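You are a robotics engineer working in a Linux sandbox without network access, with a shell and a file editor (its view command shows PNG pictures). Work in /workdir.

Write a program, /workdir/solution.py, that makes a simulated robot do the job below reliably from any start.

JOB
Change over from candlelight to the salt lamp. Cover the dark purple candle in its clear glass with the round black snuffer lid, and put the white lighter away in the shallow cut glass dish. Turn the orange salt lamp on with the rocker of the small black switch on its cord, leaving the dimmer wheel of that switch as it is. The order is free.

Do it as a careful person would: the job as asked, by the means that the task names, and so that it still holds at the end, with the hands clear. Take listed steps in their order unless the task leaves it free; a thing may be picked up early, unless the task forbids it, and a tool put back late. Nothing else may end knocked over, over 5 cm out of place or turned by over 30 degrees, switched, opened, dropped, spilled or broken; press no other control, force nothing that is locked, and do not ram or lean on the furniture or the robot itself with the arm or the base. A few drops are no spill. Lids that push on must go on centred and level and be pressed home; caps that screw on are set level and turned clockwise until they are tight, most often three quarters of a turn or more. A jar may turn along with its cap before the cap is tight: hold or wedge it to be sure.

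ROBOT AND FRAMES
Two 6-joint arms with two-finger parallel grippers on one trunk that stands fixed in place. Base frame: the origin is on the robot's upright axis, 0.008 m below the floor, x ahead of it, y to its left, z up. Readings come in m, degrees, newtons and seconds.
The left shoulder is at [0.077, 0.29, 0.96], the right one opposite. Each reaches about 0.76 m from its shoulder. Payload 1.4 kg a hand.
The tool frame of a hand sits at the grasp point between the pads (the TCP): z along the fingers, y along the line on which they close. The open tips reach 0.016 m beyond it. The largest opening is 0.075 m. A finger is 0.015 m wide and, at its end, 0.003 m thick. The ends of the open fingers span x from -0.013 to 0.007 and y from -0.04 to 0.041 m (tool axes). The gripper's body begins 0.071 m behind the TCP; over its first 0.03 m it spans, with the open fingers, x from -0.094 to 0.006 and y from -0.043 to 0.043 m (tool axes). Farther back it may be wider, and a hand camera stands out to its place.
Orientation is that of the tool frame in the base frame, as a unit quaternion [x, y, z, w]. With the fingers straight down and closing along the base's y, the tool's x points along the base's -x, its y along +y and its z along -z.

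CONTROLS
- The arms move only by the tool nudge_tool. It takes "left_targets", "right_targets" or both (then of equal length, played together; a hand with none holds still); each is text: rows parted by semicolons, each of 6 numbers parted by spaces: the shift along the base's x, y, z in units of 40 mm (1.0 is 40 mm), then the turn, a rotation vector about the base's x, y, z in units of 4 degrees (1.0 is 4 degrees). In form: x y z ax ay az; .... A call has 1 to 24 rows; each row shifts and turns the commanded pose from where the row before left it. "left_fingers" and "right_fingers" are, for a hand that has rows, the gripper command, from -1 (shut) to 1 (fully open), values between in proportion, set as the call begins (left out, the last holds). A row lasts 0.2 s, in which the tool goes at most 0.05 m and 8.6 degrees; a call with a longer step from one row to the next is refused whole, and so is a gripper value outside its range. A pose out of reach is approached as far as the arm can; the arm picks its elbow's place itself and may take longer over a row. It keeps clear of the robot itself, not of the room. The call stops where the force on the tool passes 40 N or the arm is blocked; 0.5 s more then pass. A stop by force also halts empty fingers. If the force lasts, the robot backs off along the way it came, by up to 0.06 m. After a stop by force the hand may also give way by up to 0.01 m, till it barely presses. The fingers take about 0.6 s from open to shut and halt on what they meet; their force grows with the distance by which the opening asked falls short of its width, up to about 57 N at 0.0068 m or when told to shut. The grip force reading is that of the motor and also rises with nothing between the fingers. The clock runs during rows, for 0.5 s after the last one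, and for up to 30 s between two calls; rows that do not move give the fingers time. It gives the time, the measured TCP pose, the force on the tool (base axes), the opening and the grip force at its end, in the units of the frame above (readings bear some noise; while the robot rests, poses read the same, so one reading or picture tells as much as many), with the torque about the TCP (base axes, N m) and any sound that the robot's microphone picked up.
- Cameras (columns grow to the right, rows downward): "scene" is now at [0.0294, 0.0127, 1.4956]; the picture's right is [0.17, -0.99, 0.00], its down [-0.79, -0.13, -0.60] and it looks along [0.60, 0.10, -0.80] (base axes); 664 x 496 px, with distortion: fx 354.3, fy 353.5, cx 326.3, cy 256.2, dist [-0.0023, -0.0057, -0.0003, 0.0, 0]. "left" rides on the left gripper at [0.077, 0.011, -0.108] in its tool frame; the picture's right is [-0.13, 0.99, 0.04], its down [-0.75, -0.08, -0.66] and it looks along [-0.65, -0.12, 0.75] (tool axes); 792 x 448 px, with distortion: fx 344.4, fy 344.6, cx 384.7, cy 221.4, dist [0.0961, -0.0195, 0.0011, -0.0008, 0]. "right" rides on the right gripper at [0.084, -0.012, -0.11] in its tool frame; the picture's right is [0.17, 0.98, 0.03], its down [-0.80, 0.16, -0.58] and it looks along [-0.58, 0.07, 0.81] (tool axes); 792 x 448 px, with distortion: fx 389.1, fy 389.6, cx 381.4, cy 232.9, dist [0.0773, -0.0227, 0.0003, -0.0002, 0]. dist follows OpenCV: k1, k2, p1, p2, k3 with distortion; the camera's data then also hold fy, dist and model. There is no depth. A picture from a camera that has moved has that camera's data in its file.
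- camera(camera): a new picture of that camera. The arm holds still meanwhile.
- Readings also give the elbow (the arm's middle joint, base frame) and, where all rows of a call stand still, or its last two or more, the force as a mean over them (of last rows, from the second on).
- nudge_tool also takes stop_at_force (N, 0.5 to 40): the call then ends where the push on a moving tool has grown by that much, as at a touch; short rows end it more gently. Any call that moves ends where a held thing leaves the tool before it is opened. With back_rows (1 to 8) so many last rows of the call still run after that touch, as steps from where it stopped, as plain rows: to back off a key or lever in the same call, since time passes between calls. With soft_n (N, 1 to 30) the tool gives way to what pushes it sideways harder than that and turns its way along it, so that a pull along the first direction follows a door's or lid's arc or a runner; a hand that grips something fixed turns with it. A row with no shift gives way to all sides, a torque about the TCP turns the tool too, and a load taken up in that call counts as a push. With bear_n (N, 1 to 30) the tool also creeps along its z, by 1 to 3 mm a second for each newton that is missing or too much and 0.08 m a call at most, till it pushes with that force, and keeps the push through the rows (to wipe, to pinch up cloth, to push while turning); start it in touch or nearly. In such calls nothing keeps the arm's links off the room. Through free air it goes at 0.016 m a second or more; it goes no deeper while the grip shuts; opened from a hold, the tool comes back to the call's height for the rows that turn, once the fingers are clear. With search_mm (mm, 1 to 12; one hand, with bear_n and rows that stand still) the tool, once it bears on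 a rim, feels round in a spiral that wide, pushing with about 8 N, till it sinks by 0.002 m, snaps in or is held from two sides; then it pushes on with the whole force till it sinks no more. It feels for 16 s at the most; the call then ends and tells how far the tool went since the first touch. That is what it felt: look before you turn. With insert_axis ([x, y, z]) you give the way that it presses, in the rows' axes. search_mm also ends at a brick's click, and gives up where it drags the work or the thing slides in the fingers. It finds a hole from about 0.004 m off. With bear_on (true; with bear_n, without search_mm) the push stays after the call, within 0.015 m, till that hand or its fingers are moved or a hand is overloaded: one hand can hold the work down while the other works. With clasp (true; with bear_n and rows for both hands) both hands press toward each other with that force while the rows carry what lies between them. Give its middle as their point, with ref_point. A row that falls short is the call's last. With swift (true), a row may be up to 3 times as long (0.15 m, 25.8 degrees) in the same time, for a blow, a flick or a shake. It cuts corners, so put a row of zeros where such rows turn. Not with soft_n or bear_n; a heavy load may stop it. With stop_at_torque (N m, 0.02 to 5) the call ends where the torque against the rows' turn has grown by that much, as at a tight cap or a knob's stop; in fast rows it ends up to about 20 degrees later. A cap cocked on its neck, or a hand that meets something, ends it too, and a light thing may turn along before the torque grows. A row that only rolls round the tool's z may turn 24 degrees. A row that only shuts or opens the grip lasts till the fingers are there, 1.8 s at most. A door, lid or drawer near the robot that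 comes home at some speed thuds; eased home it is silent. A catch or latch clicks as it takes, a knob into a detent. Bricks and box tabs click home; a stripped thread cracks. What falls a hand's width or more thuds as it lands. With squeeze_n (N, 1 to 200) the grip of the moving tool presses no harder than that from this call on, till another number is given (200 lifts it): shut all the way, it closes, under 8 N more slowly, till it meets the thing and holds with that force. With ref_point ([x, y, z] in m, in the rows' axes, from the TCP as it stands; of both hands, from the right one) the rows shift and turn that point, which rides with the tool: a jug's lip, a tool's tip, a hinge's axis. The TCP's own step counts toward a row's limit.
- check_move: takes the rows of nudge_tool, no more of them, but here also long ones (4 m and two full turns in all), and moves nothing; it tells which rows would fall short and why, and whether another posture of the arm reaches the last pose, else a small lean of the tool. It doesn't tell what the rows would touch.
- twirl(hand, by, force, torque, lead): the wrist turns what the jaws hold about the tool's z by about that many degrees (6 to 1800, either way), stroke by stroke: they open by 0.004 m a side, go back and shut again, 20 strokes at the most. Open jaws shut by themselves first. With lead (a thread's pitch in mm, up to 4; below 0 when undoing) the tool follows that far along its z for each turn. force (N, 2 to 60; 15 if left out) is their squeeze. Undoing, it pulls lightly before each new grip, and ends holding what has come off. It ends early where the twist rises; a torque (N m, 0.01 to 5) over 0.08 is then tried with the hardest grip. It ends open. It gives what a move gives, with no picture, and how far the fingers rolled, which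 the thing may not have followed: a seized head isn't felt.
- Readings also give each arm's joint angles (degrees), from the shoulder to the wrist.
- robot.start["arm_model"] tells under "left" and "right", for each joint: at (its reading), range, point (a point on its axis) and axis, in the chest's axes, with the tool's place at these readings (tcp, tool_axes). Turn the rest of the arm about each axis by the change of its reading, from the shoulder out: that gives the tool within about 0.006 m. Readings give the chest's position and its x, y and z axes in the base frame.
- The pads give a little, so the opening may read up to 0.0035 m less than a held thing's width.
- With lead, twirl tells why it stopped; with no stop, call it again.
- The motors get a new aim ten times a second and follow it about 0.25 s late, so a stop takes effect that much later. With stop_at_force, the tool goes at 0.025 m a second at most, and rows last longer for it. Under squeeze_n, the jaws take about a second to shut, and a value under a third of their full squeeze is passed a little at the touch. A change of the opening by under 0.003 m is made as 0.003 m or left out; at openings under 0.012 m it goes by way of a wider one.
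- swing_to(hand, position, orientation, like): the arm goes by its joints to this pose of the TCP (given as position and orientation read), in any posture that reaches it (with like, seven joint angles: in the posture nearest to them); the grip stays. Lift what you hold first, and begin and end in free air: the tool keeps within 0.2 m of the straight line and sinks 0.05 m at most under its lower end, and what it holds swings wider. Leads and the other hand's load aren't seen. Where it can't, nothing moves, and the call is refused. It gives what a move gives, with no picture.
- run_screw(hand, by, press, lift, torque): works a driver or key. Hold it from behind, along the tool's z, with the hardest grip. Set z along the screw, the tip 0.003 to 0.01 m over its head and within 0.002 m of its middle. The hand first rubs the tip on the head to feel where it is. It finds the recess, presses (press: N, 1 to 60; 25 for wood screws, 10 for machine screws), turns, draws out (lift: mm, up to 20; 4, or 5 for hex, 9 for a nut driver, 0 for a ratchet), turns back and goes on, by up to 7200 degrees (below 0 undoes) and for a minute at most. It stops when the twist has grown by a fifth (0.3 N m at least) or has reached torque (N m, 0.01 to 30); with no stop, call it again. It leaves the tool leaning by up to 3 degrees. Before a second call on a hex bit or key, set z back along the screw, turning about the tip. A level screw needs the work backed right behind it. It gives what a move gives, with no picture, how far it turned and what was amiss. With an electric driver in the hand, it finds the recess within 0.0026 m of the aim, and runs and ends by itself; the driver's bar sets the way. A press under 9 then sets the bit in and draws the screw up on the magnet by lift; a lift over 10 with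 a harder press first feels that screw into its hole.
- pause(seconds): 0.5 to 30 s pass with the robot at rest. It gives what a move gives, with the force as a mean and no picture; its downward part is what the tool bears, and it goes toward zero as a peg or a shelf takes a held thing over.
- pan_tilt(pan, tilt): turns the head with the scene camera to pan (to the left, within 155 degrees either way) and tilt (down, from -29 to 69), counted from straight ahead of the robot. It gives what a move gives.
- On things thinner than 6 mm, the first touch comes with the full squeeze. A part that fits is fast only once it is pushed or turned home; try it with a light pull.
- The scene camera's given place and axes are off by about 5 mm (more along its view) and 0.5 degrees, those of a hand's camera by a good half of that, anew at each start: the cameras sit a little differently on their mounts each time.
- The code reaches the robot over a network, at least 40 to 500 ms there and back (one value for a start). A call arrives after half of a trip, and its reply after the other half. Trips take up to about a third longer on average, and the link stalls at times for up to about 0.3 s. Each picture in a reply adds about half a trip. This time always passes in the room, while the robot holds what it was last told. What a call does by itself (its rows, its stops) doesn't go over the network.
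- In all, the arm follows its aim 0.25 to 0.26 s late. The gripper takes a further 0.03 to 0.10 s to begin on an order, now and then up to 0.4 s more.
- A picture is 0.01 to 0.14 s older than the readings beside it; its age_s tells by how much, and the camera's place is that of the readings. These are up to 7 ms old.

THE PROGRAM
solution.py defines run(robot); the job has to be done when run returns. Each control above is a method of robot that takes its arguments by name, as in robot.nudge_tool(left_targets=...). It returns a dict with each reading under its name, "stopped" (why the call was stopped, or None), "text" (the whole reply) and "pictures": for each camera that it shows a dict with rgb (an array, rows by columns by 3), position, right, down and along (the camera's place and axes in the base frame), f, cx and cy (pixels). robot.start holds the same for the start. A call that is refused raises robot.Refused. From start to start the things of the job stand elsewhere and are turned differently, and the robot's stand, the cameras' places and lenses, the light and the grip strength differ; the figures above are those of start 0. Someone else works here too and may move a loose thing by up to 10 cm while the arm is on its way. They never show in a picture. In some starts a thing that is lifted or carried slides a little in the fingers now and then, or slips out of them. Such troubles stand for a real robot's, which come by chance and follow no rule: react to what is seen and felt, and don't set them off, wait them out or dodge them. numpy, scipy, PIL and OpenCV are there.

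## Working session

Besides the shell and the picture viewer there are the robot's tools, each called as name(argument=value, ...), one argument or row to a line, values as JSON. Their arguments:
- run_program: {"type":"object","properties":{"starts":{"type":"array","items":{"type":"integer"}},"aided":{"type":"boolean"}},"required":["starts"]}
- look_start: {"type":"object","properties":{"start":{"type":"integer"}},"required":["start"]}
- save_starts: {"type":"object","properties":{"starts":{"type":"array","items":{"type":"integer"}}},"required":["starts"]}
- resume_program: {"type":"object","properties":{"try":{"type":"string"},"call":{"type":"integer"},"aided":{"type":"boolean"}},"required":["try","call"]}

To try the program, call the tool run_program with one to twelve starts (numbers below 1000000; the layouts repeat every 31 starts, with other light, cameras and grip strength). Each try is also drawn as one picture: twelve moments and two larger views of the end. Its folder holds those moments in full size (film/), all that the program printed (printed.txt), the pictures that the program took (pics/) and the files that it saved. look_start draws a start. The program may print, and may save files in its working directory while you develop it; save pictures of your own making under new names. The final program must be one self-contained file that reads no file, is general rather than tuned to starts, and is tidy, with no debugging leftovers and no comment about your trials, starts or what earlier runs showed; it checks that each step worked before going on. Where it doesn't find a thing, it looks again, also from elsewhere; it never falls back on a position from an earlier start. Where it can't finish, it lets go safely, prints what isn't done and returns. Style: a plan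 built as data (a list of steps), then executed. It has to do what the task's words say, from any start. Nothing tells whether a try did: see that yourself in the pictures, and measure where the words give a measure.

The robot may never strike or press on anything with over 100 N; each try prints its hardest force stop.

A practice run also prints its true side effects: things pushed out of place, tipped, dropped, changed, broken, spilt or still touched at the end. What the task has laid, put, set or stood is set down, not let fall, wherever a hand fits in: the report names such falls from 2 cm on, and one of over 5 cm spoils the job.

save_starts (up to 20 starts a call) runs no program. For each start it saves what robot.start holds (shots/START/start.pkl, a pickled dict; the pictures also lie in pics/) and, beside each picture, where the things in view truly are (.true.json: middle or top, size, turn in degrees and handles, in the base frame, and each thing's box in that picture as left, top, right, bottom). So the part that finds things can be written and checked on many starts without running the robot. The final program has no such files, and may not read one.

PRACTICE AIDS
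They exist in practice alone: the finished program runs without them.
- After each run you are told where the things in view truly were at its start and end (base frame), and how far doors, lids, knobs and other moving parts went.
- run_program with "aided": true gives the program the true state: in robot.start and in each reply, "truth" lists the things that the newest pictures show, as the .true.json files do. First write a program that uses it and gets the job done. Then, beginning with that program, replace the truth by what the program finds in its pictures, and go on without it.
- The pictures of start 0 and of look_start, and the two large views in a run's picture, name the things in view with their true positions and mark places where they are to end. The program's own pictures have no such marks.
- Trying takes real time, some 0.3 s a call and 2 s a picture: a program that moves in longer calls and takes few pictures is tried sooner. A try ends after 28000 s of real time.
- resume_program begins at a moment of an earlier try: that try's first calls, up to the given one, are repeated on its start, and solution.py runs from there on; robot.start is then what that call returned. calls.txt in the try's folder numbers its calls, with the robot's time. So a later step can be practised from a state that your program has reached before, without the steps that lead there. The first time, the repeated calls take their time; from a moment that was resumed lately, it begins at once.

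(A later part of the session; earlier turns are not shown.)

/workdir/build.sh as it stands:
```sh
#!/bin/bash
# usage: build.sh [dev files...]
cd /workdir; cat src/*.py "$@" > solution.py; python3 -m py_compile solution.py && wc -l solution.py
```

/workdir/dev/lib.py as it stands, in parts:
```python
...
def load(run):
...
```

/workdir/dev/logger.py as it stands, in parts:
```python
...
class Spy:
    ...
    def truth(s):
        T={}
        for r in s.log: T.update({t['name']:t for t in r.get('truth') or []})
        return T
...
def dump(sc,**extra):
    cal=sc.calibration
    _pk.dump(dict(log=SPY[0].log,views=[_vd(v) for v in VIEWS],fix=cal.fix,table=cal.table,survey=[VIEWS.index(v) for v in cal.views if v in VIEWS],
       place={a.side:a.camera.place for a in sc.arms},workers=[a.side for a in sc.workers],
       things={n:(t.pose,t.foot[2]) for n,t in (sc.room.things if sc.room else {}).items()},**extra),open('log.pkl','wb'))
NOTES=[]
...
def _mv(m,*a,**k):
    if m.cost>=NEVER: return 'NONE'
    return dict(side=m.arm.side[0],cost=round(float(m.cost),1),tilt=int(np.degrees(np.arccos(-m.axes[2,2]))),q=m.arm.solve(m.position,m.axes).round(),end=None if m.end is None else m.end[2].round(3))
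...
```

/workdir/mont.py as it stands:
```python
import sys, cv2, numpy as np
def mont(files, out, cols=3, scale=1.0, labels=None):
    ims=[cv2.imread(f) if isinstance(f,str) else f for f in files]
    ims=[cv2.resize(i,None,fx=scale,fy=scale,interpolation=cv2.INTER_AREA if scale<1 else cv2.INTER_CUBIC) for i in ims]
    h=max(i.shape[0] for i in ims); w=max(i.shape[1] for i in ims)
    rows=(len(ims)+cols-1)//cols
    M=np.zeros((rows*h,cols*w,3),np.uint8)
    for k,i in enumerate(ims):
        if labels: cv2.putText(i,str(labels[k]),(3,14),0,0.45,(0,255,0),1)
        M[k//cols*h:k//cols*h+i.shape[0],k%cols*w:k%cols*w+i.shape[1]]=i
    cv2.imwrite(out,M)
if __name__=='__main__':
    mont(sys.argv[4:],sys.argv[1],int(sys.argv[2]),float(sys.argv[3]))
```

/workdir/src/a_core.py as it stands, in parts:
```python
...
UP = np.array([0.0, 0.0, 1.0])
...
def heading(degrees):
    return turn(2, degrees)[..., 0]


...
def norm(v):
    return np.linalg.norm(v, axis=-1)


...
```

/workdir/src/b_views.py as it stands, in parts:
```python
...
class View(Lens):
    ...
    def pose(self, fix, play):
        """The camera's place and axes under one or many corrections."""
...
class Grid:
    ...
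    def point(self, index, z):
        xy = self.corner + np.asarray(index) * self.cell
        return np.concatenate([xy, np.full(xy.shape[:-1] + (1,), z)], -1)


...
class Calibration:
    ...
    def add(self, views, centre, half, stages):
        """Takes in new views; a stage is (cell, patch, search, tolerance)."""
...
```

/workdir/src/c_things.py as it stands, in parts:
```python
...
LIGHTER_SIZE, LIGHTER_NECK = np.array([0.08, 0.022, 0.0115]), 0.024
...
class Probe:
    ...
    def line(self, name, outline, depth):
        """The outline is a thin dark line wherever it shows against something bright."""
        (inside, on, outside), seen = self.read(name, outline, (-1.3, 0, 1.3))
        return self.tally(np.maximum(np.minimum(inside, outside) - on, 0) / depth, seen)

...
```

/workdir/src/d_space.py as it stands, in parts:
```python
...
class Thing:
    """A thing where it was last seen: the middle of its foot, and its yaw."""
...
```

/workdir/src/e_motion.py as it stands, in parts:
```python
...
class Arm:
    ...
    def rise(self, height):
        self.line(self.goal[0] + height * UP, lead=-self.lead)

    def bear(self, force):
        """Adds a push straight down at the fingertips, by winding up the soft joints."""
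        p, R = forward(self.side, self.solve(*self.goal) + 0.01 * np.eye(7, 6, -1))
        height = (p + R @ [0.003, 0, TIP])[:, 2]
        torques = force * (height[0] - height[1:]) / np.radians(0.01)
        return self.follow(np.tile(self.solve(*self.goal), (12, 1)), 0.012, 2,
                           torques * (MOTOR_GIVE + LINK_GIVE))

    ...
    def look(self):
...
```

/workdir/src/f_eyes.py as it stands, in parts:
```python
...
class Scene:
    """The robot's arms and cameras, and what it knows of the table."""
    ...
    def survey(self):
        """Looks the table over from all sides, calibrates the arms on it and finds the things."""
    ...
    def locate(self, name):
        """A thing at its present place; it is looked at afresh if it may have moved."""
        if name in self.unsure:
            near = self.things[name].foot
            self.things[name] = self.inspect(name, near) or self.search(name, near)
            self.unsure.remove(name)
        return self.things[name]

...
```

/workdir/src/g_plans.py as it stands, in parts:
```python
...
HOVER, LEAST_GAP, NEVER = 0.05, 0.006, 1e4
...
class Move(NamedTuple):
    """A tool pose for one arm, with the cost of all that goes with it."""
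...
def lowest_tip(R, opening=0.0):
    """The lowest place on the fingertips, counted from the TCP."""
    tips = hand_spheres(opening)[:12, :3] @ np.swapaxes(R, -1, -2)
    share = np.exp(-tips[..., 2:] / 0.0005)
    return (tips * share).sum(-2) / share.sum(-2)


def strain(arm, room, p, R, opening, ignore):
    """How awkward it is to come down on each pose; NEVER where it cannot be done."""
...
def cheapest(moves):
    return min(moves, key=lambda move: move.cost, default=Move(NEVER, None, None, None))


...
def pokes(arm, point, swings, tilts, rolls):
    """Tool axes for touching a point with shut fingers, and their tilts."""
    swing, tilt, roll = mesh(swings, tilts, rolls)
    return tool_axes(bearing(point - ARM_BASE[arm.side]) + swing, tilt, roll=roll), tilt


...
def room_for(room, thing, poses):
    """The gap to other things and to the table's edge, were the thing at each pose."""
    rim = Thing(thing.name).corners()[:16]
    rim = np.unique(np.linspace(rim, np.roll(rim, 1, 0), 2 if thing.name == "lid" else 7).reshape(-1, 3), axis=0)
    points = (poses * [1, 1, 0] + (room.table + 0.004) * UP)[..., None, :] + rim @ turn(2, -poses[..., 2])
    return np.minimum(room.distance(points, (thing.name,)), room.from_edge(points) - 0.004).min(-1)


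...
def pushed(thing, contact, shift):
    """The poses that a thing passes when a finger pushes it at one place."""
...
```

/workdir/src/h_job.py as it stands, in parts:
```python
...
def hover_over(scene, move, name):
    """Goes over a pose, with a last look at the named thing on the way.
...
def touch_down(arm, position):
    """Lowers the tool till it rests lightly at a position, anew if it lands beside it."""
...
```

```bash
cd /workdir && ls runs | tail -8 && ls runs/027_start24 && python3 dev/brief.py '027_start24' | cut -c1-3000; cat dev/brief.py; cat dev/lib.py; cat dev/x8.py; cat dev/p1.py
```

```text
025_start4
026_start24
026_start46
027_start17
027_start24
027_start4
027_start7
x009_start42
calls.txt
film
film.png
log.pkl
pics
printed.txt
solution.py
== 027_start24 L24 390 calls: 51/v21 find lamp s0.83 h-0 | 51/v21 find candle s0.93 h-0 e[-0 1] | 51/v21 find lid s0.93 h-0 e[-0 0]{d162 z-26 t0} | 51/v21 find dish s0.87 h-0 e[-3 -1] | 51/v21 find lighter s0.82 h-0 e[-2 1]{d140 z-5 t0} | 51/v21 find switch s0.88 h-0 | 51 taking NONE | 51 push l c22.8 t52 | v22 lig [-0 0 -0] | 72/v25 find lighter s0.78 h-0 e[-0 1]{d159 z-5 t0} | 72 taking NONE | 72 push l c22.3 t61 | v26 lig None | 81/v29 find lighter s0.90 h-0 e[-2 2]{d159 z-5 t0} | 100/v32 find lighter s0.89 h-0 e[-1 1]{d162 z-5 t0} | 100 taking NONE | 100 push l c21.2 t58 | v33 lig [2 -4 1] | 119/v36 find lighter None | 127/v40 find lighter s0.69 h-0 e[0 4]{d169 z-5 t0} | 134/v43 find lighter s0.85 h-0 e[-1 2]{d169 z-5 t0} | 134 taking NONE | 134 push r c23.3 t61 | v44 lig None | 145/v47 find lighter s0.82 h-0 e[1 0]{d169 z-5 t0} | 163/v50 find lighter s0.91 h-0 e[0 -1]{d169 z-5 t0} | 163 taking NONE | 163 push r c22.9 t61 | v51 lig [-1 -0 -2] | 183/v54 find lighter s0.90 h-0 e[0 -0]{d169 z-5 t0} | 183 taking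 NONE | 183 push r c23.1 t61 | v55 lig [-1 -0 -2] | 203/v58 find lighter s0.83 h-0 e[0 0]{d169 z-5 t0} | 203 taking NONE | 203 push r c23.1 t61 | v59 lig [-1 -1 -2] | 223/v62 find lighter s0.85 h-0 e[-1 0]{d169 z-5 t0} | 223 taking NONE | 223 push r c22.8 t61 | v63 lig [0 -2 -1] | 243/v66 find lighter s0.88 h-0 e[0 1]{d169 z-5 t0} | 243 taking NONE | 243 push r c23.2 t61 | v67 lig [-0 -1 -2] | 263/v70 find lighter s0.76 h-0 e[-0 -1]{d169 z-5 t0} | 263 taking NONE | 263 push r c23.1 t58 | v71 lig None | 272/v74 find lighter s0.76 h-0 e[-0 1]{d169 z-5 t0} | 289/v77 find lighter s0.85 h-0 e[1 -1]{d168 z-5 t0} | 289 taking NONE | 289 push r c23.2 t61 | v78 lig None | 299/v81 find lighter s0.89 h-0 e[1 -0]{d168 z-5 t0} | 316/v84 find lighter s0.72 h-0 e[-0 -1]{d168 z-5 t0} | 316 taking NONE | 316 push r c23 t61 | v85 lig None | 325/v88 find lighter s0.84 h-0 e[0 1]{d168 z-5 t0} | 343/v91 find lighter s0.80 h-0 e[-1 -1]{d168 z-5 t0} | 346 lamp_glows False | 346 press r c3.3 t50 | v94 swi [1 0 1] | 360 lamp_glows True | 360 taking r c4.4 t40 | v96 lid [-1 1 0] | grip15.8 | 371 setting r c3.6 t39 | v97 can [1 -0 1] | 388/v100 find lid s0.86 h76 e[2 2]{d1 z51 t0}
import pickle,sys,glob,numpy as np
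def f(x):
    if isinstance(x,np.ndarray): return '['+' '.join('%g'%v for v in x)+']'
    if isinstance(x,(tuple,list)): return ' '.join(f(y) for y in x)
    if isinstance(x,dict): return '%s c%g t%d'%(x['side'],x['cost'],x['tilt'])
    return str(x)
N=dict(lid='candle snuffer lid',lighter='lighter',candle='glass candle',dish='cut glass dish')
for run in [r for a in sys.argv[1:] for r in sorted(glob.glob('runs/'+a))]:
    d=pickle.load(open(run+'/log.pkl','rb')); L=d['log']; out=[]; TT=[];T={}; off=[]
    for r in L: T={**T,**{t['name']:t for t in r.get('truth') or []}}; TT.append(T)
    def st(i,n):
        if N[n] not in TT[i]: return ''
        a,b=TT[i][N[n]],TT[i][N['candle' if n=='lid' else 'dish']]; e=(np.array(a['centre'])-b['centre'])*1000
        return '{d%.0f z%.0f t%.0f}'%(np.hypot(*e[:2]),e[2],a['tilt'])
    n0=min([n[0] for n in d['notes'] if n[2]=='find'],default=0)
    for n in d['notes']:
        i,v,k,x=n[:4]
        if k=='find':
            e=x[1][:2]-TT[i][N[x[0]]]['centre'][:2] if x[1] is not None and N.get(x[0]) in TT[i] else None
            if i==n0 and x[1] is not None:
                if e is not None: off.append(e)
                continue
            out.append('%d/v%d find %s '%(i,v,x[0])+('None' if x[1] is None else 's%.2f h%.0f'%(x[3],(x[1][2]-d['table'])*1000)+('' if e is None else ' e'+f(((e-np.mean(off,0))*1000).round())+(st(i,x[0]) if x[0] in('lid','lighter') else ''))))
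        elif k=='sight_offset': out.append('v%d %s %s'%(v,x[0][:3],'None' if x[1] is None else f(x[1].round())))
        elif k=='fingers': out.append('grip%.1f'%(x[1]*1000))
        elif k=='follow':
            if abs(x[2]).max()>22: out.append('%d LAG%s'%(i,f(x[2].round())))
        else: out.append('%d %s %s'%(i,k.replace('plan_',''),f(x)[:90]))
    print('==',run[5:],'L%d'%(int(run.split('start')[1])%31),len(L),'calls:',' | '.join(out))
import glob,pickle,sys,time,os,warnings
sys.path.insert(0,'/workdir')
from mont import mont
for f in sorted(glob.glob('/workdir/src/*.py')): exec(compile(open(f).read(),f,'exec'))
np.set_printoptions(precision=4,suppress=True,linewidth=170)
NAMES=dict(lamp='salt lamp',candle='glass candle',lid='candle snuffer lid',dish='cut glass dish',lighter='lighter',switch='cord switch')
def truepose(T,n):
    if n in('switch','lamp'):
        if 'salt lamp switch' not in T: return None
        t=T['salt lamp switch']; a=np.array(t['axis'][:2]); u=np.array([-a[1],a[0]]); o=np.array(t['pivot'][:2])
        return np.r_[o+.016*u,bearing(u)] if n=='switch' else np.r_[o+.103*a+.02*u,0]
    t=T[NAMES[n]]; return np.r_[t['centre'][:2],t['yaw']]
class Fake:
    Refused=RuntimeError
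    def __init__(s,start): s.start=start
def truth_at(log,n):
    T={}
    for r in log[:n+1]: T.update({t['name']:t for t in r.get('truth') or []})
    return T
def load(run):
    d=pickle.load(open(run+'/log.pkl','rb')); V=[]
    for e in d['views']:
        v=View.__new__(View); v.__dict__.update(e); v.rgb=cv2.imdecode(v.rgb,1)
        v.free=np.unpackbits(v.free)[:v.shape[0]*v.shape[1]].reshape(v.shape).astype(np.float32)
        if 'give' in e: v.slack=np.eye(6)[0]*(np.ravel(v.give)[0]*.47)
        v.light=blur(v.rgb@np.float32([0.4,0.45,0.15]),0.6); V.append(v)
    sc=Scene(Fake(d['log'][0])); sc.calibration.fix=d['fix']; sc.calibration.table=d['table']
    for a in sc.arms: a.camera.place=d['place'][a.side]
    sc.workers=[a for a in sc.arms if a.side in d['workers']]
    sc.calibration.views=[V[i] for i in d['survey']]; sc.V=V; sc.d=d; sc.log=d['log']
    n=sc.calibration.views[-1].ncall if d['survey'] else 0
    for r in sc.log[1:n+1]: sc.link.state.update({k:x for k,x in r.items() if k!='pictures'})
    sc.T=truth_at(sc.log,n)
    return sc
def ortho(v,g,z):
    at=v.project(g.at(z)); return sample(v.rgb,at)[...,::-1].astype(np.float32),sample(v.free,at)>.99
def median_ortho(V,g,z):
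    tot=0;n=1e-6
    for v in V:
        o,m=ortho(v,g,z); tot=tot+o*m[...,None]; n=n+m[...,None]
    return (tot/n).astype(np.uint8)
def show_room(room,V,half=.4):
    g=Grid(room.centre,half,.005/4); im=median_ortho(V,g,room.table)
    H=sample(room.heights.astype(np.float32),np.round(room.grid.index(g.xy)))
    col=cv2.applyColorMap((np.minimum(H,.22)/.22*255).astype(np.uint8),cv2.COLORMAP_JET); m=(H>0)&(H<.5); im[m]=col[m]; im[H>.5]//=2
    top=(sample(room.inland,room.grid.index(g.xy))>.001).astype(np.uint8)
    cv2.drawContours(im,cv2.findContours(top,0,1)[0],-1,(255,255,255))
    for t in room.things.values(): cv2.polylines(im,[cv2.convexHull(g.index(t.corners()).astype(np.int32))],True,(0,255,0))
    return im,g
def crop(v,p,half=.06,size=160):
    at=v.project(np.asarray(p,float)); r=half*v.focal[0]/norm(p-v.position); s=size/2/r
    return cv2.warpAffine(v.rgb[...,::-1].copy(),np.array([[s,0,size/2-s*at[0]],[0,s,size/2-s*at[1]]]),(size,size),flags=cv2.INTER_CUBIC)
def frame_map(sc,things):
    """truth -> my frame"""
    names=('lid','candle','lighter'); A=np.array([truepose(sc.T,n)[:2] for n in names]); B=np.array([things[n][:2] for n in names])
    a,b=A-A.mean(0),B-B.mean(0); ang=np.degrees(np.arctan2((a[:,0]*b[:,1]-a[:,1]*b[:,0]).sum(),(a*b).sum()))
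    return lambda p:np.r_[turn(2,ang)[:2,:2]@(np.array(p[:2])-A.mean(0))+B.mean(0),p[2]+ang]
def surveyed(sc):
    V=sc.calibration.views
    return {n:refine(KINDS[n],V,candidates(KINDS[n],V,truepose(sc.T,n),.04,sc.table)[0][1],sc.table) for n in('lid','candle','lighter')}
def recal(run,extra=()):
    sc=load(run); cal=sc.calibration; S=cal.views; cal.__init__(TABLE_GUESS)
    for v in sc.V: v.play=np.zeros(6)
    for a in sc.workers: a.camera=HandCamera(sc.log[0],a.side); cal.pin_fingers(a.side,a.camera,[v for v in S if v.camera==a.side][:7])
    sc.cen=np.mean([truepose(truth_at(sc.log,len(sc.log)) if n=='lamp' else sc.T,n) for n in('lamp','candle','lid')],0)
    cal.add(list(S[:1+7*len(sc.workers)]),sc.cen,.3,SURVEY_STAGES)
    for v in sc.V: cal.place(v)
    return sc
def run(robot):
    import traceback
    SPY.append(Spy(robot)); sc=Scene(SPY[0]); rec=[]
    try:
        sc.survey(); room=sc.room
        for _ in range(3):
            try:
                mv=plan_taking({a:grips_for(a,room,'lid') for a in sc.workers},room,sc.locate('lid')); take(sc,'lid',mv); arm=mv.arm; break
            except Setback: recover(sc)
        yaw=bearing(room.centre-ARM_BASE[arm.side]); rng=np.random.default_rng(1); arm.look()
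        q=rng.uniform([yaw-40,10,64,-20,-45,-100],[yaw+40,70,64,65,45,100],(3000,6))
        S=q[:,None]+np.array([0,12,20,25,30,34,37,40,43])[:,None]*np.array([0,.5,-1,.5,0,0])
        S=S[room.clearance(arm,S,arm.hand()).min(1)>.035]; q=S[:,0]; ch=[0]
        for _ in range(9): ch.append(norm((q[:,None]-q[ch])/[25,25,25,35,50,200]).min(1).argmax())
        for s in S[ch]:
            arm.travel(room,s[0])
            for t in np.r_[s,s[[6,4,2]]]:
                arm.follow(np.linspace(arm.solve(*arm.goal),t,4)[1:],.02,1)
                rec.append((len(SPY[0].log)-1,0,arm.side,arm.read_joints(),arm.read_pose(),arm.slack,SPY[0].truth()['candle snuffer lid'],arm.aim))
            arm.follow(np.linspace(t,s[0],4),.02,1)
        deliver(sc,arm)
    except Exception: traceback.print_exc()
    finally: dump(sc,notes=NOTES,rec=rec); print(len(SPY[0].log),'calls',len(rec))
exec(open('dev/lib.py').read())
sys.path.insert(0,'dev'); import feas
def synth(s):
    d,obs,tz=feas.layout(s)
    for r in glob.glob('runs/0*_start*/log.pkl'):
        if 'salt lamp switch' not in d and int(r.split('start')[1].split('/')[0])%31==s and int(r[5:8])>=8:
            d['salt lamp switch']=truth_at(pickle.load(open(r,'rb'))['log'],40)['salt lamp switch']
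    if 'salt lamp switch' not in d:
        c=np.array(d['cut glass dish']['centre']); u=heading(135); a=heading(45); o=c-.31*u-(.02 if s==16 else .12)*a
        d['salt lamp switch']=dict(pivot=o,axis=a)
    things={n:Thing(n,truepose(d,n),tz) for n in KINDS}
    t=d['salt lamp switch']; a=np.array(t['axis'][:2]); o=np.array(t['pivot'][:2]); u=np.array([-a[1],a[0]])
    cyl=[(*v[:2],.015,.08) for k,v in obs.items() if 'lip' in k]+[(*(o+.218*a+.14*u),.05,.12),(*(o+.28*a+.12*u),.05,.2)]
    for n,r,h in(('makeup sponge',.025,.045),('eyeshadow pot',.025,.04),('eyeshadow palette',.05,.03),('nail polish cap',.015,.055)):
        if n in d: cyl.append((*d[n]['centre'][:2],r,h))
    def chart(self,views):
        self.inland[:]=(self.grid.xy-o)@a+.055
        for x,y,r,h in cyl: self.heights[norm(self.grid.xy-[x,y])<r]=h
    Room.chart=chart; room=Room(things,tz,[1])
    sc=Scene(Fake(pickle.load(open(f'shots/{s}/start.pkl','rb')))); sc.room=room; sc.workers=[a for a in sc.arms if norm((room.centre-ARM_BASE[a.side])[:2])<.75]
    return sc
def desc(m): 
    q=m.arm.solve(m.position,m.axes); return '%s c%.1f t%.0f r%.0f'%(m.arm.side[0],m.cost,np.degrees(np.arccos(-m.axes[2,2])),q[5]) if m.cost<NEVER else 'NONE'
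def story(sc,n):
    out=n+': '; ch={a:grips_for(a,sc.room,n) for a in sc.workers}
    for k in range(5):
        th=sc.room.things[n]; m=plan_taking(ch,sc.room,th)
        if m.cost>12:
            sl=plan_push(ch,sc.room,th)
            if sl.cost<min(m.cost-1,NEVER):
                end=sl.end[2]; out+='P(%s %s y%.0f) '%(desc(sl),((end-th.pose)[:2]*100).round().astype(int),end[2]-th.yaw); sc.room.things[n]=Thing(n,end,th.foot[2]); continue
        break
    if m.cost<NEVER:
        ask=wrap(bearing(np.cross(m.axes[:,1],UP))-th.yaw,180); F=turn(2,th.yaw+ask); al=((m.position+m.axes@PAD-th.foot)@heading(th.yaw))
        pl=np.array([al,0,0])-F.T@m.axes@PAD; pl[2]=m.position[2]-th.foot[2]
        out+=('a%.0f x%.0f '%(ask,al*1000) if n!='lid' else '')+('RELAY ' if plan_setting(m.arm,sc.room,Hold(n,pl,F.T@m.axes)).cost>RELAY else '')
    c=sc.room.things[SITES[n]]; sc.room.things[n]=Thing(n,c.pose,c.foot[2]+(GLASS_HEIGHT if n=='lid' else .02))
    return out+desc(m)
def press(sc): return 'sw: '+desc(plan_press(sc.workers,sc.room,sc.room.things['switch'].point([-.022,0,.016])))
if __name__=='__main__':
  order=sys.argv[1].split(',')
  for s in (map(int,sys.argv[2:]) if sys.argv[2:] else range(31)):
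    sc=synth(s); t=time.time()
    print(s,' | '.join(press(sc) if n=='sw' else story(sc,n) for n in order),'%.0fs'%(time.time()-t),flush=True)
```

View /workdir/runs/027_start24/film.png

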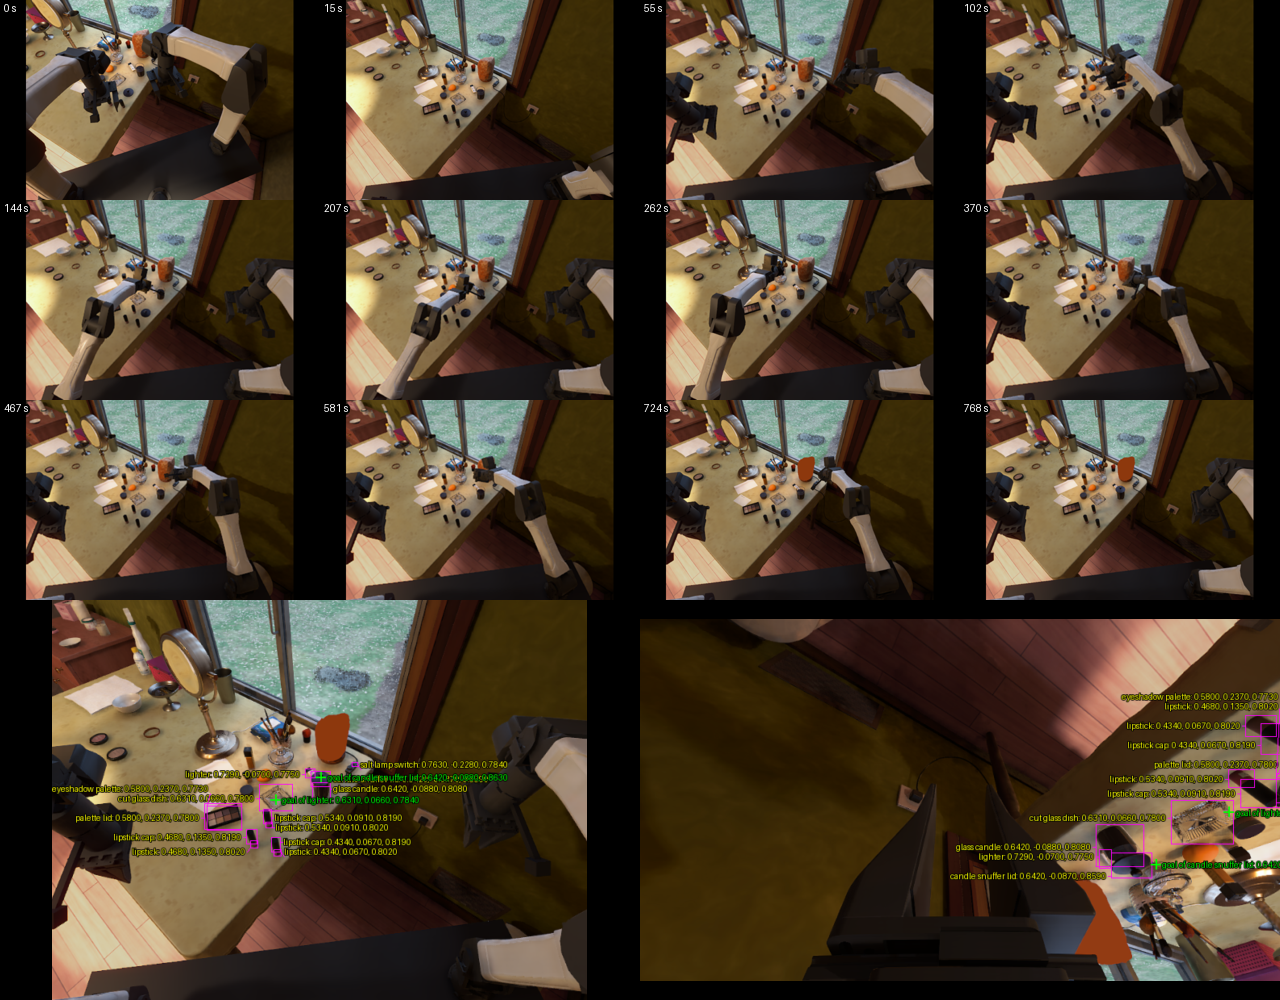

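```bash
cd /workdir && cat dev/p3.py; cat dev/t33.py; cat dev/t16.py; (timeout 550 python3 dev/p1.py lighter,sw,lid 0 1 2 3 4 5 6 7 8 9 10 11 12 13 14 15 16 > o1 2>&1 &  timeout 550 python3 dev/p1.py lighter,sw,lid 17 18 19 20 21 22 23 24 25 26 27 28 29 30 > o2 2>&1; wait); cat o1 o2
```

```text
exec(open('dev/p1.py').read().split("if __name__")[0])
def draw(sc,label='',moves=()):
    room=sc.room; g=Grid([.62,.02] if len(sc.workers)>1 else room.centre,.3,.002); H=sample(room.heights,np.round(room.grid.index(g.xy)))
    im=np.full(g.xy.shape[:2]+(3,),255,np.uint8); im[room.from_edge(g.xy)<=0]=200; m=(H>0)&(H<.5); im[m]=cv2.applyColorMap((np.minimum(H,.22)/.22*255).astype(np.uint8),cv2.COLORMAP_JET)[m]; im[H>.5]=90
    for t in room.things.values(): cv2.fillConvexPoly(im,cv2.convexHull(g.index(t.corners()).astype(np.int32)),dict(lamp=(0,140,255),candle=(120,0,120),lid=(0,0,0),dish=(200,200,120),lighter=(0,0,255),switch=(60,60,60))[t.name])
    for b in ARM_BASE.values():
        for r in(.7,): cv2.circle(im,g.index(b).astype(int).tolist(),int(r/.002),(0,150,0))
        cv2.line(im,g.index(b).astype(int).tolist(),g.index(room.things['lighter'].foot).astype(int).tolist(),(0,150,0))
    for m in moves:
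        c,r=arm_spheres(m.arm.side,m.arm.solve(m.position,m.axes),hand_spheres(m.opening))
        for a,b in zip(c,r): cv2.circle(im,g.index(a).astype(int).tolist(),int(b/.002),(255,0,0))
    im=np.ascontiguousarray(im.transpose(1,0,2)[::-1,::-1]); cv2.putText(im,label,(3,290),0,.6,(0,0,0)); return im
if __name__=='__main__':
    ims=[draw(synth(int(s)),s) for s in sys.argv[1:]]
    cv2.imwrite('tmp.png',np.vstack([np.hstack(ims[i:i+4]) for i in range(0,len(ims),4)]))
exec(open('dev/lib.py').read())
ims=[]
for run in sys.argv[1:]:
    sc=load('runs/'+run); V=sc.calibration.views; n0=V[-1].ncall
    th={x[3][0]:Thing(x[3][0],x[3][1][[0,1,3]],x[3][1][2]) for x in sc.d['notes'] if x[2]=='find' and x[0]<=n0 and x[3][1] is not None}
    room=Room(th,sc.table,V); room.centre=th['lighter'].foot-[.04,0,0]; im,g=show_room(room,V,.25)
    for k,x in enumerate(x for x in sc.d['notes'] if x[2]=='find' and x[0]>n0 and x[3][0]=='lighter' and x[3][1] is not None):
        cv2.polylines(im,[cv2.convexHull(g.index(Thing('lighter',x[3][1][[0,1,3]],0).corners()).astype(np.int32))],True,(0,0,255))
    for b in ARM_BASE.values():
        for r in(.65,.7): cv2.circle(im,g.index(b).astype(int).tolist(),int(r/g.cell),(255,0,255))
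    ims.append(cv2.flip(cv2.transpose(im),-1))
cv2.imwrite('tmp.png',np.hstack(ims))
exec(open('dev/lib.py').read())
# crops round the true place: run:name:v,v,v ...
ims=[]
for a in sys.argv[1:]:
    run,n,ks=a.split(':'); sc=load('runs/'+run); th={}
    for x in sc.d['notes']:
        if x[2]=='find' and x[3][1] is not None: th.setdefault(x[3][0],x[3][1][[0,1,3]])
    for k in map(int,ks.split(',')):
        v=sc.V[k]
        if sc.T:
            T=truth_at(sc.log,v.ncall); p=frame_map(sc,th)(truepose(T,n)); z=sc.table+(T[NAMES[n]]['centre'][2]-T['glass candle']['centre'][2]+.038 if n!='switch' else .01)
        else:
            f=[x[3][1] for x in sc.d['notes'] if x[2]=='find' and x[3][0]==n and x[3][1] is not None and x[1]<=max(k+2,16)][-1]; p=f[:2]; z=f[2]+.01
        P=np.r_[p[:2],z]; w=copy(v); w.rgb=v.rgb.copy()
        fr=v.past([Thing(t,th[t],sc.table).corners(-.003) for t in TALL if n not in TALL+('lid',)]).free
        cv2.drawContours(w.rgb,cv2.findContours((fr<.5).astype(np.uint8),1,1)[0],-1,(255,0,255))
        im=crop(w,P,.07,170); s=P-v.position
        cv2.putText(im,'%s v%d %s e%.0f d%.0f'%(run.split('start')[1],k,v.camera[0],np.degrees(np.arcsin(-unit(s)[2])),norm(s)*100),(2,12),0,.42,(0,255,0)); ims.append(im)
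ims+=[ims[0]*0]*(-len(ims)%7)
cv2.imwrite('tmp.png',np.vstack([np.hstack(ims[i:i+7]) for i in range(0,len(ims),7)]))
0 lighter: P(r c11.5 t43 r94 [-2  5] y19) a-9 x22 l c7.3 t43 r32 | sw: r c4.1 t56 r74 | lid: l c4.2 t36 r-20 5s
1 lighter: a0 x11 r c7.3 t30 r46 | sw: r c1.7 t36 r56 | lid: r c3.5 t5 r26 1s
2 lighter: a27 x0 l c5.7 t43 r18 | sw: r c3.3 t50 r65 | lid: r c4.7 t46 r-1 1s
3 lighter: a0 x-22 l c8.7 t53 r20 | sw: r c2.5 t46 r-36 | lid: r c4.0 t32 r-3 1s
4 lighter: P(r c13.3 t52 r-73 [-6  2] y10) a27 x-11 l c8.3 t44 r27 | sw: r c2.5 t46 r-36 | lid: r c3.9 t24 r0 7s
5 lighter: a0 x-33 l c10.1 t49 r29 | sw: r c2.9 t48 r95 | lid: l c3.9 t28 r-5 1s
6 lighter: a18 x0 r c8.5 t36 r38 | sw: r c3.5 t50 r65 | lid: r c5.0 t28 r9 1s
7 lighter: a0 x0 l c0.0 t2 r-37 | sw: l c3.2 t46 r-76 | lid: l c3.7 t19 r-33 1s
8 lighter: a0 x-11 l c2.6 t40 r8 | sw: r c5.7 t50 r105 | lid: l c9.3 t53 r-36 1s
9 lighter: a0 x22 l c11.9 t54 r-7 | sw: r c2.6 t48 r-36 | lid: r c4.2 t36 r-6 1s
10 lighter: a0 x0 r c0.5 t24 r-28 | sw: r c1.4 t32 r55 | lid: r c3.4 t2 r-0 1s
11 lighter: a0 x0 l c0.9 t32 r-57 | sw: r c1.1 t28 r96 | lid: l c3.5 t5 r33 2s
12 lighter: a0 x-11 r c2.9 t48 r-13 | sw: r c2.7 t46 r55 | lid: r c3.8 t24 r-36 1s
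13 lighter: a0 x-11 r c2.1 t40 r-19 | sw: r c1.9 t38 r75 | lid: r c5.2 t50 r-2 1s
14 lighter: P(l c10.3 t40 r-83 [-1 -6] y-19) a0 x-22 r c5.8 t50 r-32 | sw: r c2.6 t46 r75 | lid: l c4.5 t32 r-65 8s
15 lighter: P(r c15.6 t46 r74 [0 1] y9) P(l c14.1 t52 r-56 [-1  0] y4) P(r c15.0 t43 r83 [0 1] y13) P(l c13.6 t58 r-77 [-1  0] y-9) P(l c12.4 t58 r-78 [-3  3] y13) a-36 x-33 l c13.5 t41 r46 | sw: r c1.3 t30 r57 | lid: r c3.7 t24 r-1 39s
16 lighter: a-27 x-11 r c10.1 t54 r-19 | sw: r c2.9 t48 r-36 | lid: RELAY l c10.5 t19 r-11 1s
17 lighter: P(r c19.9 t61 r67 [0 1] y-4) P(l c15.7 t55 r-44 [1 3] y-9) a9 x-22 l c10.3 t44 r25 | sw: r c2.3 t42 r96 | lid: l c4.2 t36 r-0 7s
18 lighter: P(r c14.7 t52 r-61 [ 0 -3] y-31) P(r c13.7 t49 r23 [ 0 -1] y13) a9 x-22 r c8.1 t53 r-25 | sw: r c2.9 t48 r-36 | lid: r c3.9 t28 r2 9s
19 lighter: a0 x0 r c2.1 t24 r-44 | sw: r c1.3 t30 r76 | lid: r c3.4 t2 r-0 1s
20 lighter: a-9 x-11 r c3.4 t19 r-33 | sw: r c2.4 t32 r46 | lid: r c3.4 t2 r-6 1s
21 lighter: P(r c10.3 t46 r47 [-2  0] y38) a9 x11 l c4.2 t48 r14 | sw: r c2.4 t44 r-36 | lid: r c3.7 t24 r-3 12s
22 lighter: P(l c14.8 t46 r-3 [0 1] y-13) a18 x-33 l c10.6 t46 r14 | sw: r c2.7 t46 r65 | lid: r c4.8 t48 r-9 6s
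23 lighter: a-27 x-11 r c11.2 t54 r-36 | sw: r c2.4 t42 r65 | lid: r c4.0 t32 r2 1s
24 lighter: P(l c23.5 t55 r-81 [ 1 -3] y0) P(l c22.5 t52 r-78 [ 1 -1] y9) P(r c24.8 t49 r68 [0 1] y-13) P(r c24.9 t58 r64 [1 1] y-9) P(l c24.4 t55 r-75 [ 0 -1] y13) NONE | sw: r c3.6 t52 r55 | lid: r c4.4 t40 r-4 19s
25 lighter: P(r c13.2 t52 r61 [0 2] y-26) a-18 x0 l c10.2 t54 r-2 | sw: r c4.9 t60 r84 | lid: l c4.2 t36 r-1 7s
26 lighter: P(r c21.6 t55 r48 [ 0 -1] y7) P(r c21.1 t55 r-90 [-1  0] y13) a36 x-22 r c14.5 t54 r27 | sw: r c2.9 t50 r-36 | lid: r c4.0 t32 r3 14s
27 lighter: a0 x11 l c1.1 t9 r-102 | sw: l c3.4 t36 r56 | lid: l c3.5 t5 r-1 1s
28 lighter: a0 x22 r c6.8 t43 r-21 | sw: r c2.4 t42 r75 | lid: r c4.5 t43 r-1 1s
29 lighter: a0 x11 l c5.1 t23 r109 | sw: l c3.4 t32 r56 | lid: l c3.5 t12 r1 1s
30 lighter: P(l c15.6 t52 r-56 [-1 -2] y38) P(r c11.1 t58 r48 [ 1 -2] y38) a-18 x-22 r c6.6 t50 r-12 | sw: r c3.9 t56 r74 | lid: l c9.4 t40 r-17 7s
```

```bash
cd /workdir && python3 dev/p3.py 0 4 14 15 17 18 21 22 24 25 26 30
```

```text
(no output)
```

View /workdir/tmp.png

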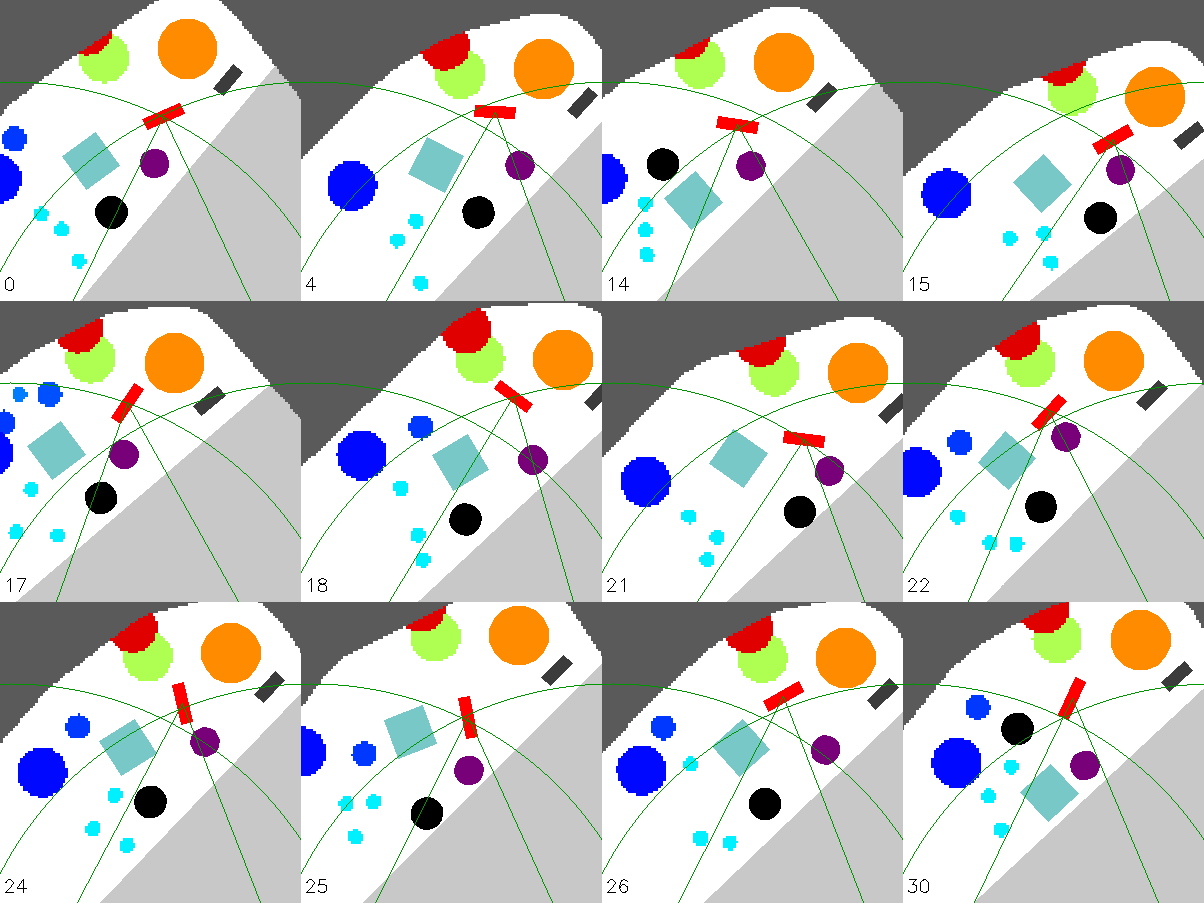

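```bash
cd /workdir && cat > dev/x9.py <<'EOF'
def run(robot):
    import traceback
    SPY.append(Spy(robot)); sc=Scene(SPY[0])
    def tr():
        t=SPY[0].truth()['lighter']; return np.r_[(np.array(t['centre'])*1000).round(),t['yaw'],t['tilt']]
    try:
        sc.survey(); room=sc.room
        for F in (2,5):
            th=sc.locate('lighter'); moves=[]
            for arm in sc.workers:
              for x in (-.03,-.02,.016,.03):
                pt=th.point([x,0,LIGHTER_SIZE[2]])
                R,tilt=pokes(arm,pt,np.arange(-60,61,10),np.r_[10,22,32,np.arange(40,65,3)],np.arange(-110,111,10))
                p=pt-lowest_tip(R); c0=(tilt/50)**2+strain(arm,room,p,R,0,('lighter',))
                for way in th.yaw+(180 if x<0 else 0)+np.arange(-60,61,15):
                    sh=.04*heading(way); ps=pushed(th,np.array([x,0,0]),sh)
                    if room_for(room,th,ps).min()<.006 or sh[0]>-.015: continue
                    c=np.maximum(c0,strain(arm,room,p+sh,R,0,('lighter',))); k=c.argmin()
                    moves.append(Move(c[k]+100*sh[0],arm,p[k],R[k],0,(p[k]+sh,R[k],ps[-1],x)))
            mv=cheapest(moves); print(_mv(mv),mv.end and mv.end[3]); arm=mv.arm
            if mv.cost>1000: break
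            shift=hover_over(sc,mv,'lighter'); sc.unsure.add('lighter'); print('shift',shift.round(4),'way',(mv.end[0]-mv.position).round(3),'before',tr())
            touch_down(arm,mv.position+shift+.001*UP); arm.bear(F); print('down',((arm.pose()[0]-mv.position-shift)*1000).round(),tr())
            for k in range(1,5):
                arm.line(mv.position+shift+(mv.end[0]-mv.position)*k/4,pace=.005); arm.look(); print(k,((arm.pose()[0]-mv.position-shift)*1000).round(),tr())
            arm.rise(HOVER); sc.things['lighter']=Thing('lighter',mv.end[2],sc.table); sc.locate('lighter'); print('after',tr())
    except Exception: traceback.print_exc()
    finally: dump(sc,notes=NOTES); print(len(SPY[0].log),'calls')
EOF
./build.sh dev/logger.py dev/x9.py
```

```text
1884 solution.py
```

run_program(
  starts=[0,25],
  aided=true,
)

```text
start 0: the program ran to its end; ended at 329 s after 156 calls; force stops 0; side effects: lighter tipped; picture: runs/028_start0/film.png
truly, at the start (base frame, m): candle snuffer lid middle [0.497, 0.099, 0.781], turned -46.0 degrees; glass candle middle [0.595, 0.013, 0.806], turned 65.0 degrees; lighter middle [0.689, -0.005, 0.774], turned 113.0 degrees; cut glass dish middle [0.6, 0.14, 0.779], turned -143.0 degrees; lipstick cap middle [0.4, 0.164, 0.817], turned -129.0 degrees; lipstick middle [0.4, 0.164, 0.801], turned -129.0 degrees; lipstick cap middle [0.462, 0.197, 0.817], turned -134.0 degrees; lipstick middle [0.462, 0.197, 0.801], turned -134.0 degrees; lipstick cap middle [0.492, 0.239, 0.817], turned -124.0 degrees; palette lid middle [0.563, 0.328, 0.778], turned to -0.0 degrees (shut 0.0, open 135.0); eyeshadow palette middle [0.563, 0.328, 0.772], turned -37.0 degrees; eyeshadow pot lid middle [0.643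, 0.292, 0.788], turned -97.0 degrees; eyeshadow pot middle [0.643, 0.292, 0.778], turned -97.0 degrees; lighter button middle [0.68, 0.031, 0.774], slid to -0.0 (shut 0.0, open 0.004)
truly, at the end (base frame, m): candle snuffer lid middle [0.497, 0.099, 0.781], turned -46.0 degrees; glass candle middle [0.595, 0.013, 0.806], turned 65.0 degrees; lighter middle [0.637, -0.003, 0.779], turned 112.0 degrees; cut glass dish middle [0.6, 0.14, 0.779], turned -143.0 degrees; salt lamp switch middle [0.774, -0.145, 0.782], turned to -12.0 degrees (shut -12.0, open 12.0); dimmer dial middle [0.751, -0.125, 0.786], turned to 120.0 degrees (shut -120.0, open 120.0); lighter button middle [0.623, 0.032, 0.785], slid to -0.0 (shut 0.0, open 0.004); cord switch middle [0.762, -0.135, 0.775], turned 140.0 degrees; lipstick cap middle [0.4, 0.164, 0.817], turned -129.0 degrees; salt lamp middle [0.839, -0.069, 0.864], turned 140.0 degrees; lipstick cap middle [0.462, 0.197, 0.817], turned -134.0 degrees; lipstick middle [0.4, 0.164, 0.801], turned -129.0 degrees; lipstick cap middle [0.492, 0.239, 0.817], turned -124.0 degrees; salt lamp lead middle [0.824, -0.144, 0.773]; lipstick middle [0.462, 0.197, 0.801], turned -134.0 degrees; lipstick middle [0.492, 0.239, 0.801], turned -124.0 degrees
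truly, parts that move: palette lid turns from 0 (shut) to 135 (open) degrees: -0 at the start, -0 to -0 on the way, -0 at the end; lighter button slides from 0 (shut) to 4 (open) mm: -0 at the start, -0 to -0 on the way, -0 at the end; salt lamp switch turns from -12 (shut) to 12 (open) degrees: -12 at the start, -12 to -12 on the way, -12 at the end; dimmer dial turns from -120 (shut) to 120 (open) degrees: 120 at the start, 120 to 120 on the way, 120 at the end
{'side': 'l', 'cost': -1.8, 'tilt': 40, 'q': array([-18.,  78.,  34.,  29., -11., -77.]), 'end': array([6.6200e-01, 2.2000e-02, 1.2808e+02])} 0.03
shift [-0.     -0.0007  0.    ] way [-0.033  0.023  0.   ] before [689.  -5. 774. 113.   0.]
down [-1.  2. -3.] [689.  -5. 774. 113.   1.]
1 [-2.  3. -3.] [688.  -5. 774. 113.   1.]
2 [-11.   8.  -3.] [681.   0. 774. 114.   1.]
3 [-18.  13.  -3.] [673.   5. 774. 114.   1.]
4 [-26.  19.  -3.] [666.  10. 774. 115.   1.]
after [658.  15. 774. 119.   0.]
{'side': 'r', 'cost': -1.0, 'tilt': 43, 'q': array([18., 73., 48., 17., 11., 88.]), 'end': array([ 6.5000e-01, -1.5000e-02,  9.3431e+01])} -0.03
shift [-0.0012 -0.0017  0.    ] way [-0.021 -0.034  0.   ] before [658.  15. 774. 119.   0.]
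down [-0. -0. -4.] [658.  15. 774. 119.   0.]
1 [-3. -3. -4.] [656.  14. 774. 119.   0.]
2 [-9. -8. -4.] [651.  10. 774. 119.   1.]
3 [-15. -18.  -5.] [648.   5. 777. 118.   6.]
4 [-31. -30. -14.] [637.  -3. 779. 112.  90.]
after [637.  -3. 779. 112.  90.]
157 calls

start 25: the program ran to its end; ended at 243 s after 119 calls; force stops 0; side effects: none; picture: runs/028_start25/film.png
truly, at the start (base frame, m): candle snuffer lid middle [0.499, 0.07, 0.774], turned 9.0 degrees; glass candle middle [0.585, -0.014, 0.799], turned -98.0 degrees; lighter middle [0.691, -0.012, 0.767], turned -169.0 degrees; cut glass dish middle [0.662, 0.103, 0.772], turned -69.0 degrees; lipstick cap middle [0.451, 0.212, 0.81], turned -91.0 degrees; lipstick middle [0.451, 0.212, 0.794], turned -91.0 degrees; lipstick cap middle [0.521, 0.176, 0.81], turned -125.0 degrees; lipstick cap middle [0.516, 0.23, 0.81], turned -115.0 degrees; lipstick middle [0.521, 0.176, 0.794], turned -125.0 degrees; lipstick middle [0.516, 0.23, 0.794], turned -115.0 degrees; eyeshadow pot lid middle [0.616, 0.194, 0.781], turned -116.0 degrees; eyeshadow pot middle [0.616, 0.194, 0.771], turned -116.0 degrees; palette lid middle [0.62, 0.32, 0.772], turned to -0.0 degrees (shut 0.0, open 135.0); eyeshadow palette middle [0.62, 0.32, 0.765], turned -41.0 degrees; dimmer dial middle [0.705, -0.152, 0.779], turned to 120.0 degrees (shut -120.0, open 120.0)
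truly, at the end (base frame, m): candle snuffer lid middle [0.499, 0.07, 0.774], turned 9.0 degrees; glass candle middle [0.603, 0.031, 0.799], turned -99.0 degrees; lighter middle [0.7, -0.033, 0.767], turned 161.0 degrees; cut glass dish middle [0.662, 0.103, 0.772], turned -69.0 degrees; salt lamp switch middle [0.725, -0.176, 0.775], turned to -12.0 degrees (shut -12.0, open 12.0); lighter button middle [0.667, -0.015, 0.767], slid to -0.0 (shut 0.0, open 0.004); glass lid middle [0.784, 0.062, 0.831], turned -125.0 degrees; salt lamp middle [0.802, -0.112, 0.858], turned 130.0 degrees; cotton swab middle [0.783, 0.055, 0.796], turned 173.0 degrees; cotton swab middle [0.788, 0.049, 0.793], turned -163.0 degrees; cotton pad middle [0.784, 0.062, 0.789], turned 25.0 degrees; glass swab bowl middle [0.784, 0.062, 0.786], turned -125.0 degrees; dimmer dial middle [0.705, -0.152, 0.779], turned to 120.0 degrees (shut -120.0, open 120.0); red blush brush middle [0.85, 0.07, 0.838], turned -175.0 degrees; angled contour brush middle [0.859, 0.044, 0.847], turned -175.0 degrees; small shader brush middle [0.845, 0.062, 0.84], turned -157.0 degrees
truly, parts that move: palette lid turns from 0 (shut) to 135 (open) degrees: -0 at the start, -0 to -0 on the way, -0 at the end; dimmer dial turns from -120 (shut) to 120 (open) degrees: 120 at the start, 120 to 120 on the way, 120 at the end; salt lamp switch turns from -12 (shut) to 12 (open) degrees: -12 at the start, -12 to -12 on the way, -12 at the end; lighter button slides from 0 (shut) to 4 (open) mm: -0 at the start, -0 to -0 on the way, -0 at the end
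{'side': 'r', 'cost': -2.0, 'tilt': 46, 'q': array([17., 78., 36., 23., 20., 40.]), 'end': array([ 6.5600e-01, -3.2000e-02,  2.0458e+02])} 0.03
shift [-0.0016  0.0008 -0.0018] way [-0.03  -0.026  0.   ] before [ 691.  -12.  767. -169.    0.]
down [-1. -1. -4.] [ 692.  -11.  767. -168.    1.]
1 [-5. -3. -4.] [ 692.  -11.  767. -168.    1.]
2 [-15.  -7.  -7.] [ 685.  -13.  783. -169.   26.]
3 [-26. -16. -14.] [701. -32. 767. 162.   0.]
4 [-33. -20. -14.] [701. -32. 767. 162.   0.]
after [701. -32. 767. 162.   0.]
{'side': 'r', 'cost': -2.3, 'tilt': 52, 'q': array([17., 73., 49., 10., 21., 32.]), 'end': array([ 6.61000e-01, -4.30000e-02,  1.83944e+02])} 0.03
shift [-0.001  -0.0011 -0.0021] way [-0.035 -0.019  0.   ] before [701. -32. 767. 162.   0.]
down [-1. -2. -7.] [701. -32. 767. 162.   1.]
1 [-4. -3. -6.] [701. -32. 767. 162.   1.]
2 [-18. -10. -16.] [700. -33. 767. 161.   0.]
3 [-24. -13. -15.] [700. -33. 767. 161.   0.]
4 [-32. -17. -15.] [700. -33. 767. 161.   0.]
after [700. -33. 767. 161.   0.]
120 calls
```

```bash
cd /workdir && cat > dev/t40.py <<'EOF'
import pickle,sys,glob,numpy as np
for run in sorted(glob.glob('runs/0*')):
    try: L=pickle.load(open(run+'/log.pkl','rb'))['log']
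    except Exception: continue
    T={};last={}
    for i,r in enumerate(L):
        for t in r.get('truth') or []:
            n=t['name']
            if n in('glass candle','cut glass dish','candle snuffer lid','lighter'):
                c=np.array(t['centre'])
                if n in T and np.linalg.norm(c-T[n])>.015:
                    S=[x for x in L[last[n]:i+1] if 'left_position' in x] or [x for x in L[:i+1] if 'left_position' in x][-1:]
                    d=[min(np.linalg.norm(np.array(x[s+'_position'])-T[n]) for s in('left','right')) for x in S]
                    allp=[min(np.linalg.norm(np.array(x[s+'_position'])-T[n]) for s in('left','right')) for x in L[:last[n]+1] if 'left_position' in x]
                    if min(d)>.055 and min(allp)>.04: print(run,n,'calls',last[n],i,'t',L[last[n]].get('t'),r.get('t'),(c-T[n]).round(3),'hand',np.round(d,2),'nearest before %.2f'%min(allp))
                T[n]=c; last[n]=i
EOF
python3 dev/t40.py; python3 dev/t16.py 028_start0:lighter:22,23,24,25,26,30,31,32,33,34 028_start25:lighter:22,23,24,25
```

```text
runs/020_start9 lighter calls 58 59 t None 130.1 [ 0.075 -0.056 -0.144] hand [0.15] nearest before 0.04
runs/020_start9 candle snuffer lid calls 383 384 t 692.5 696.4 [ 0.05  -0.028  0.   ] hand [0.45 0.06] nearest before 0.09
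runs/020_start9 candle snuffer lid calls 384 385 t 696.4 None [ 0.032 -0.02   0.   ] hand [0.09] nearest before 0.09
runs/024_start30 candle snuffer lid calls 39 40 t 96.5 100.4 [-0.018 -0.055  0.   ] hand [0.52 0.07] nearest before 0.29
runs/026_start24 candle snuffer lid calls 26 27 t 52.5 53.6 [ 0.055 -0.025  0.   ] hand [0.08 0.07] nearest before 0.08
runs/027_start17 candle snuffer lid calls 217 218 t 417.4 420.5 [0.013 0.056 0.   ] hand [0.42 0.06] nearest before 0.09
runs/027_start7 glass candle calls 24 25 t None 67.3 [0.01 0.05 0.  ] hand [0.17] nearest before 0.16
runs/028_start25 glass candle calls 39 40 t None 94.1 [0.018 0.045 0.   ] hand [0.15] nearest before 0.15
runs/028_start25 lighter calls 80 81 t None 186.7 [-0.006 -0.002  0.016] hand [0.06] nearest before 0.05
```

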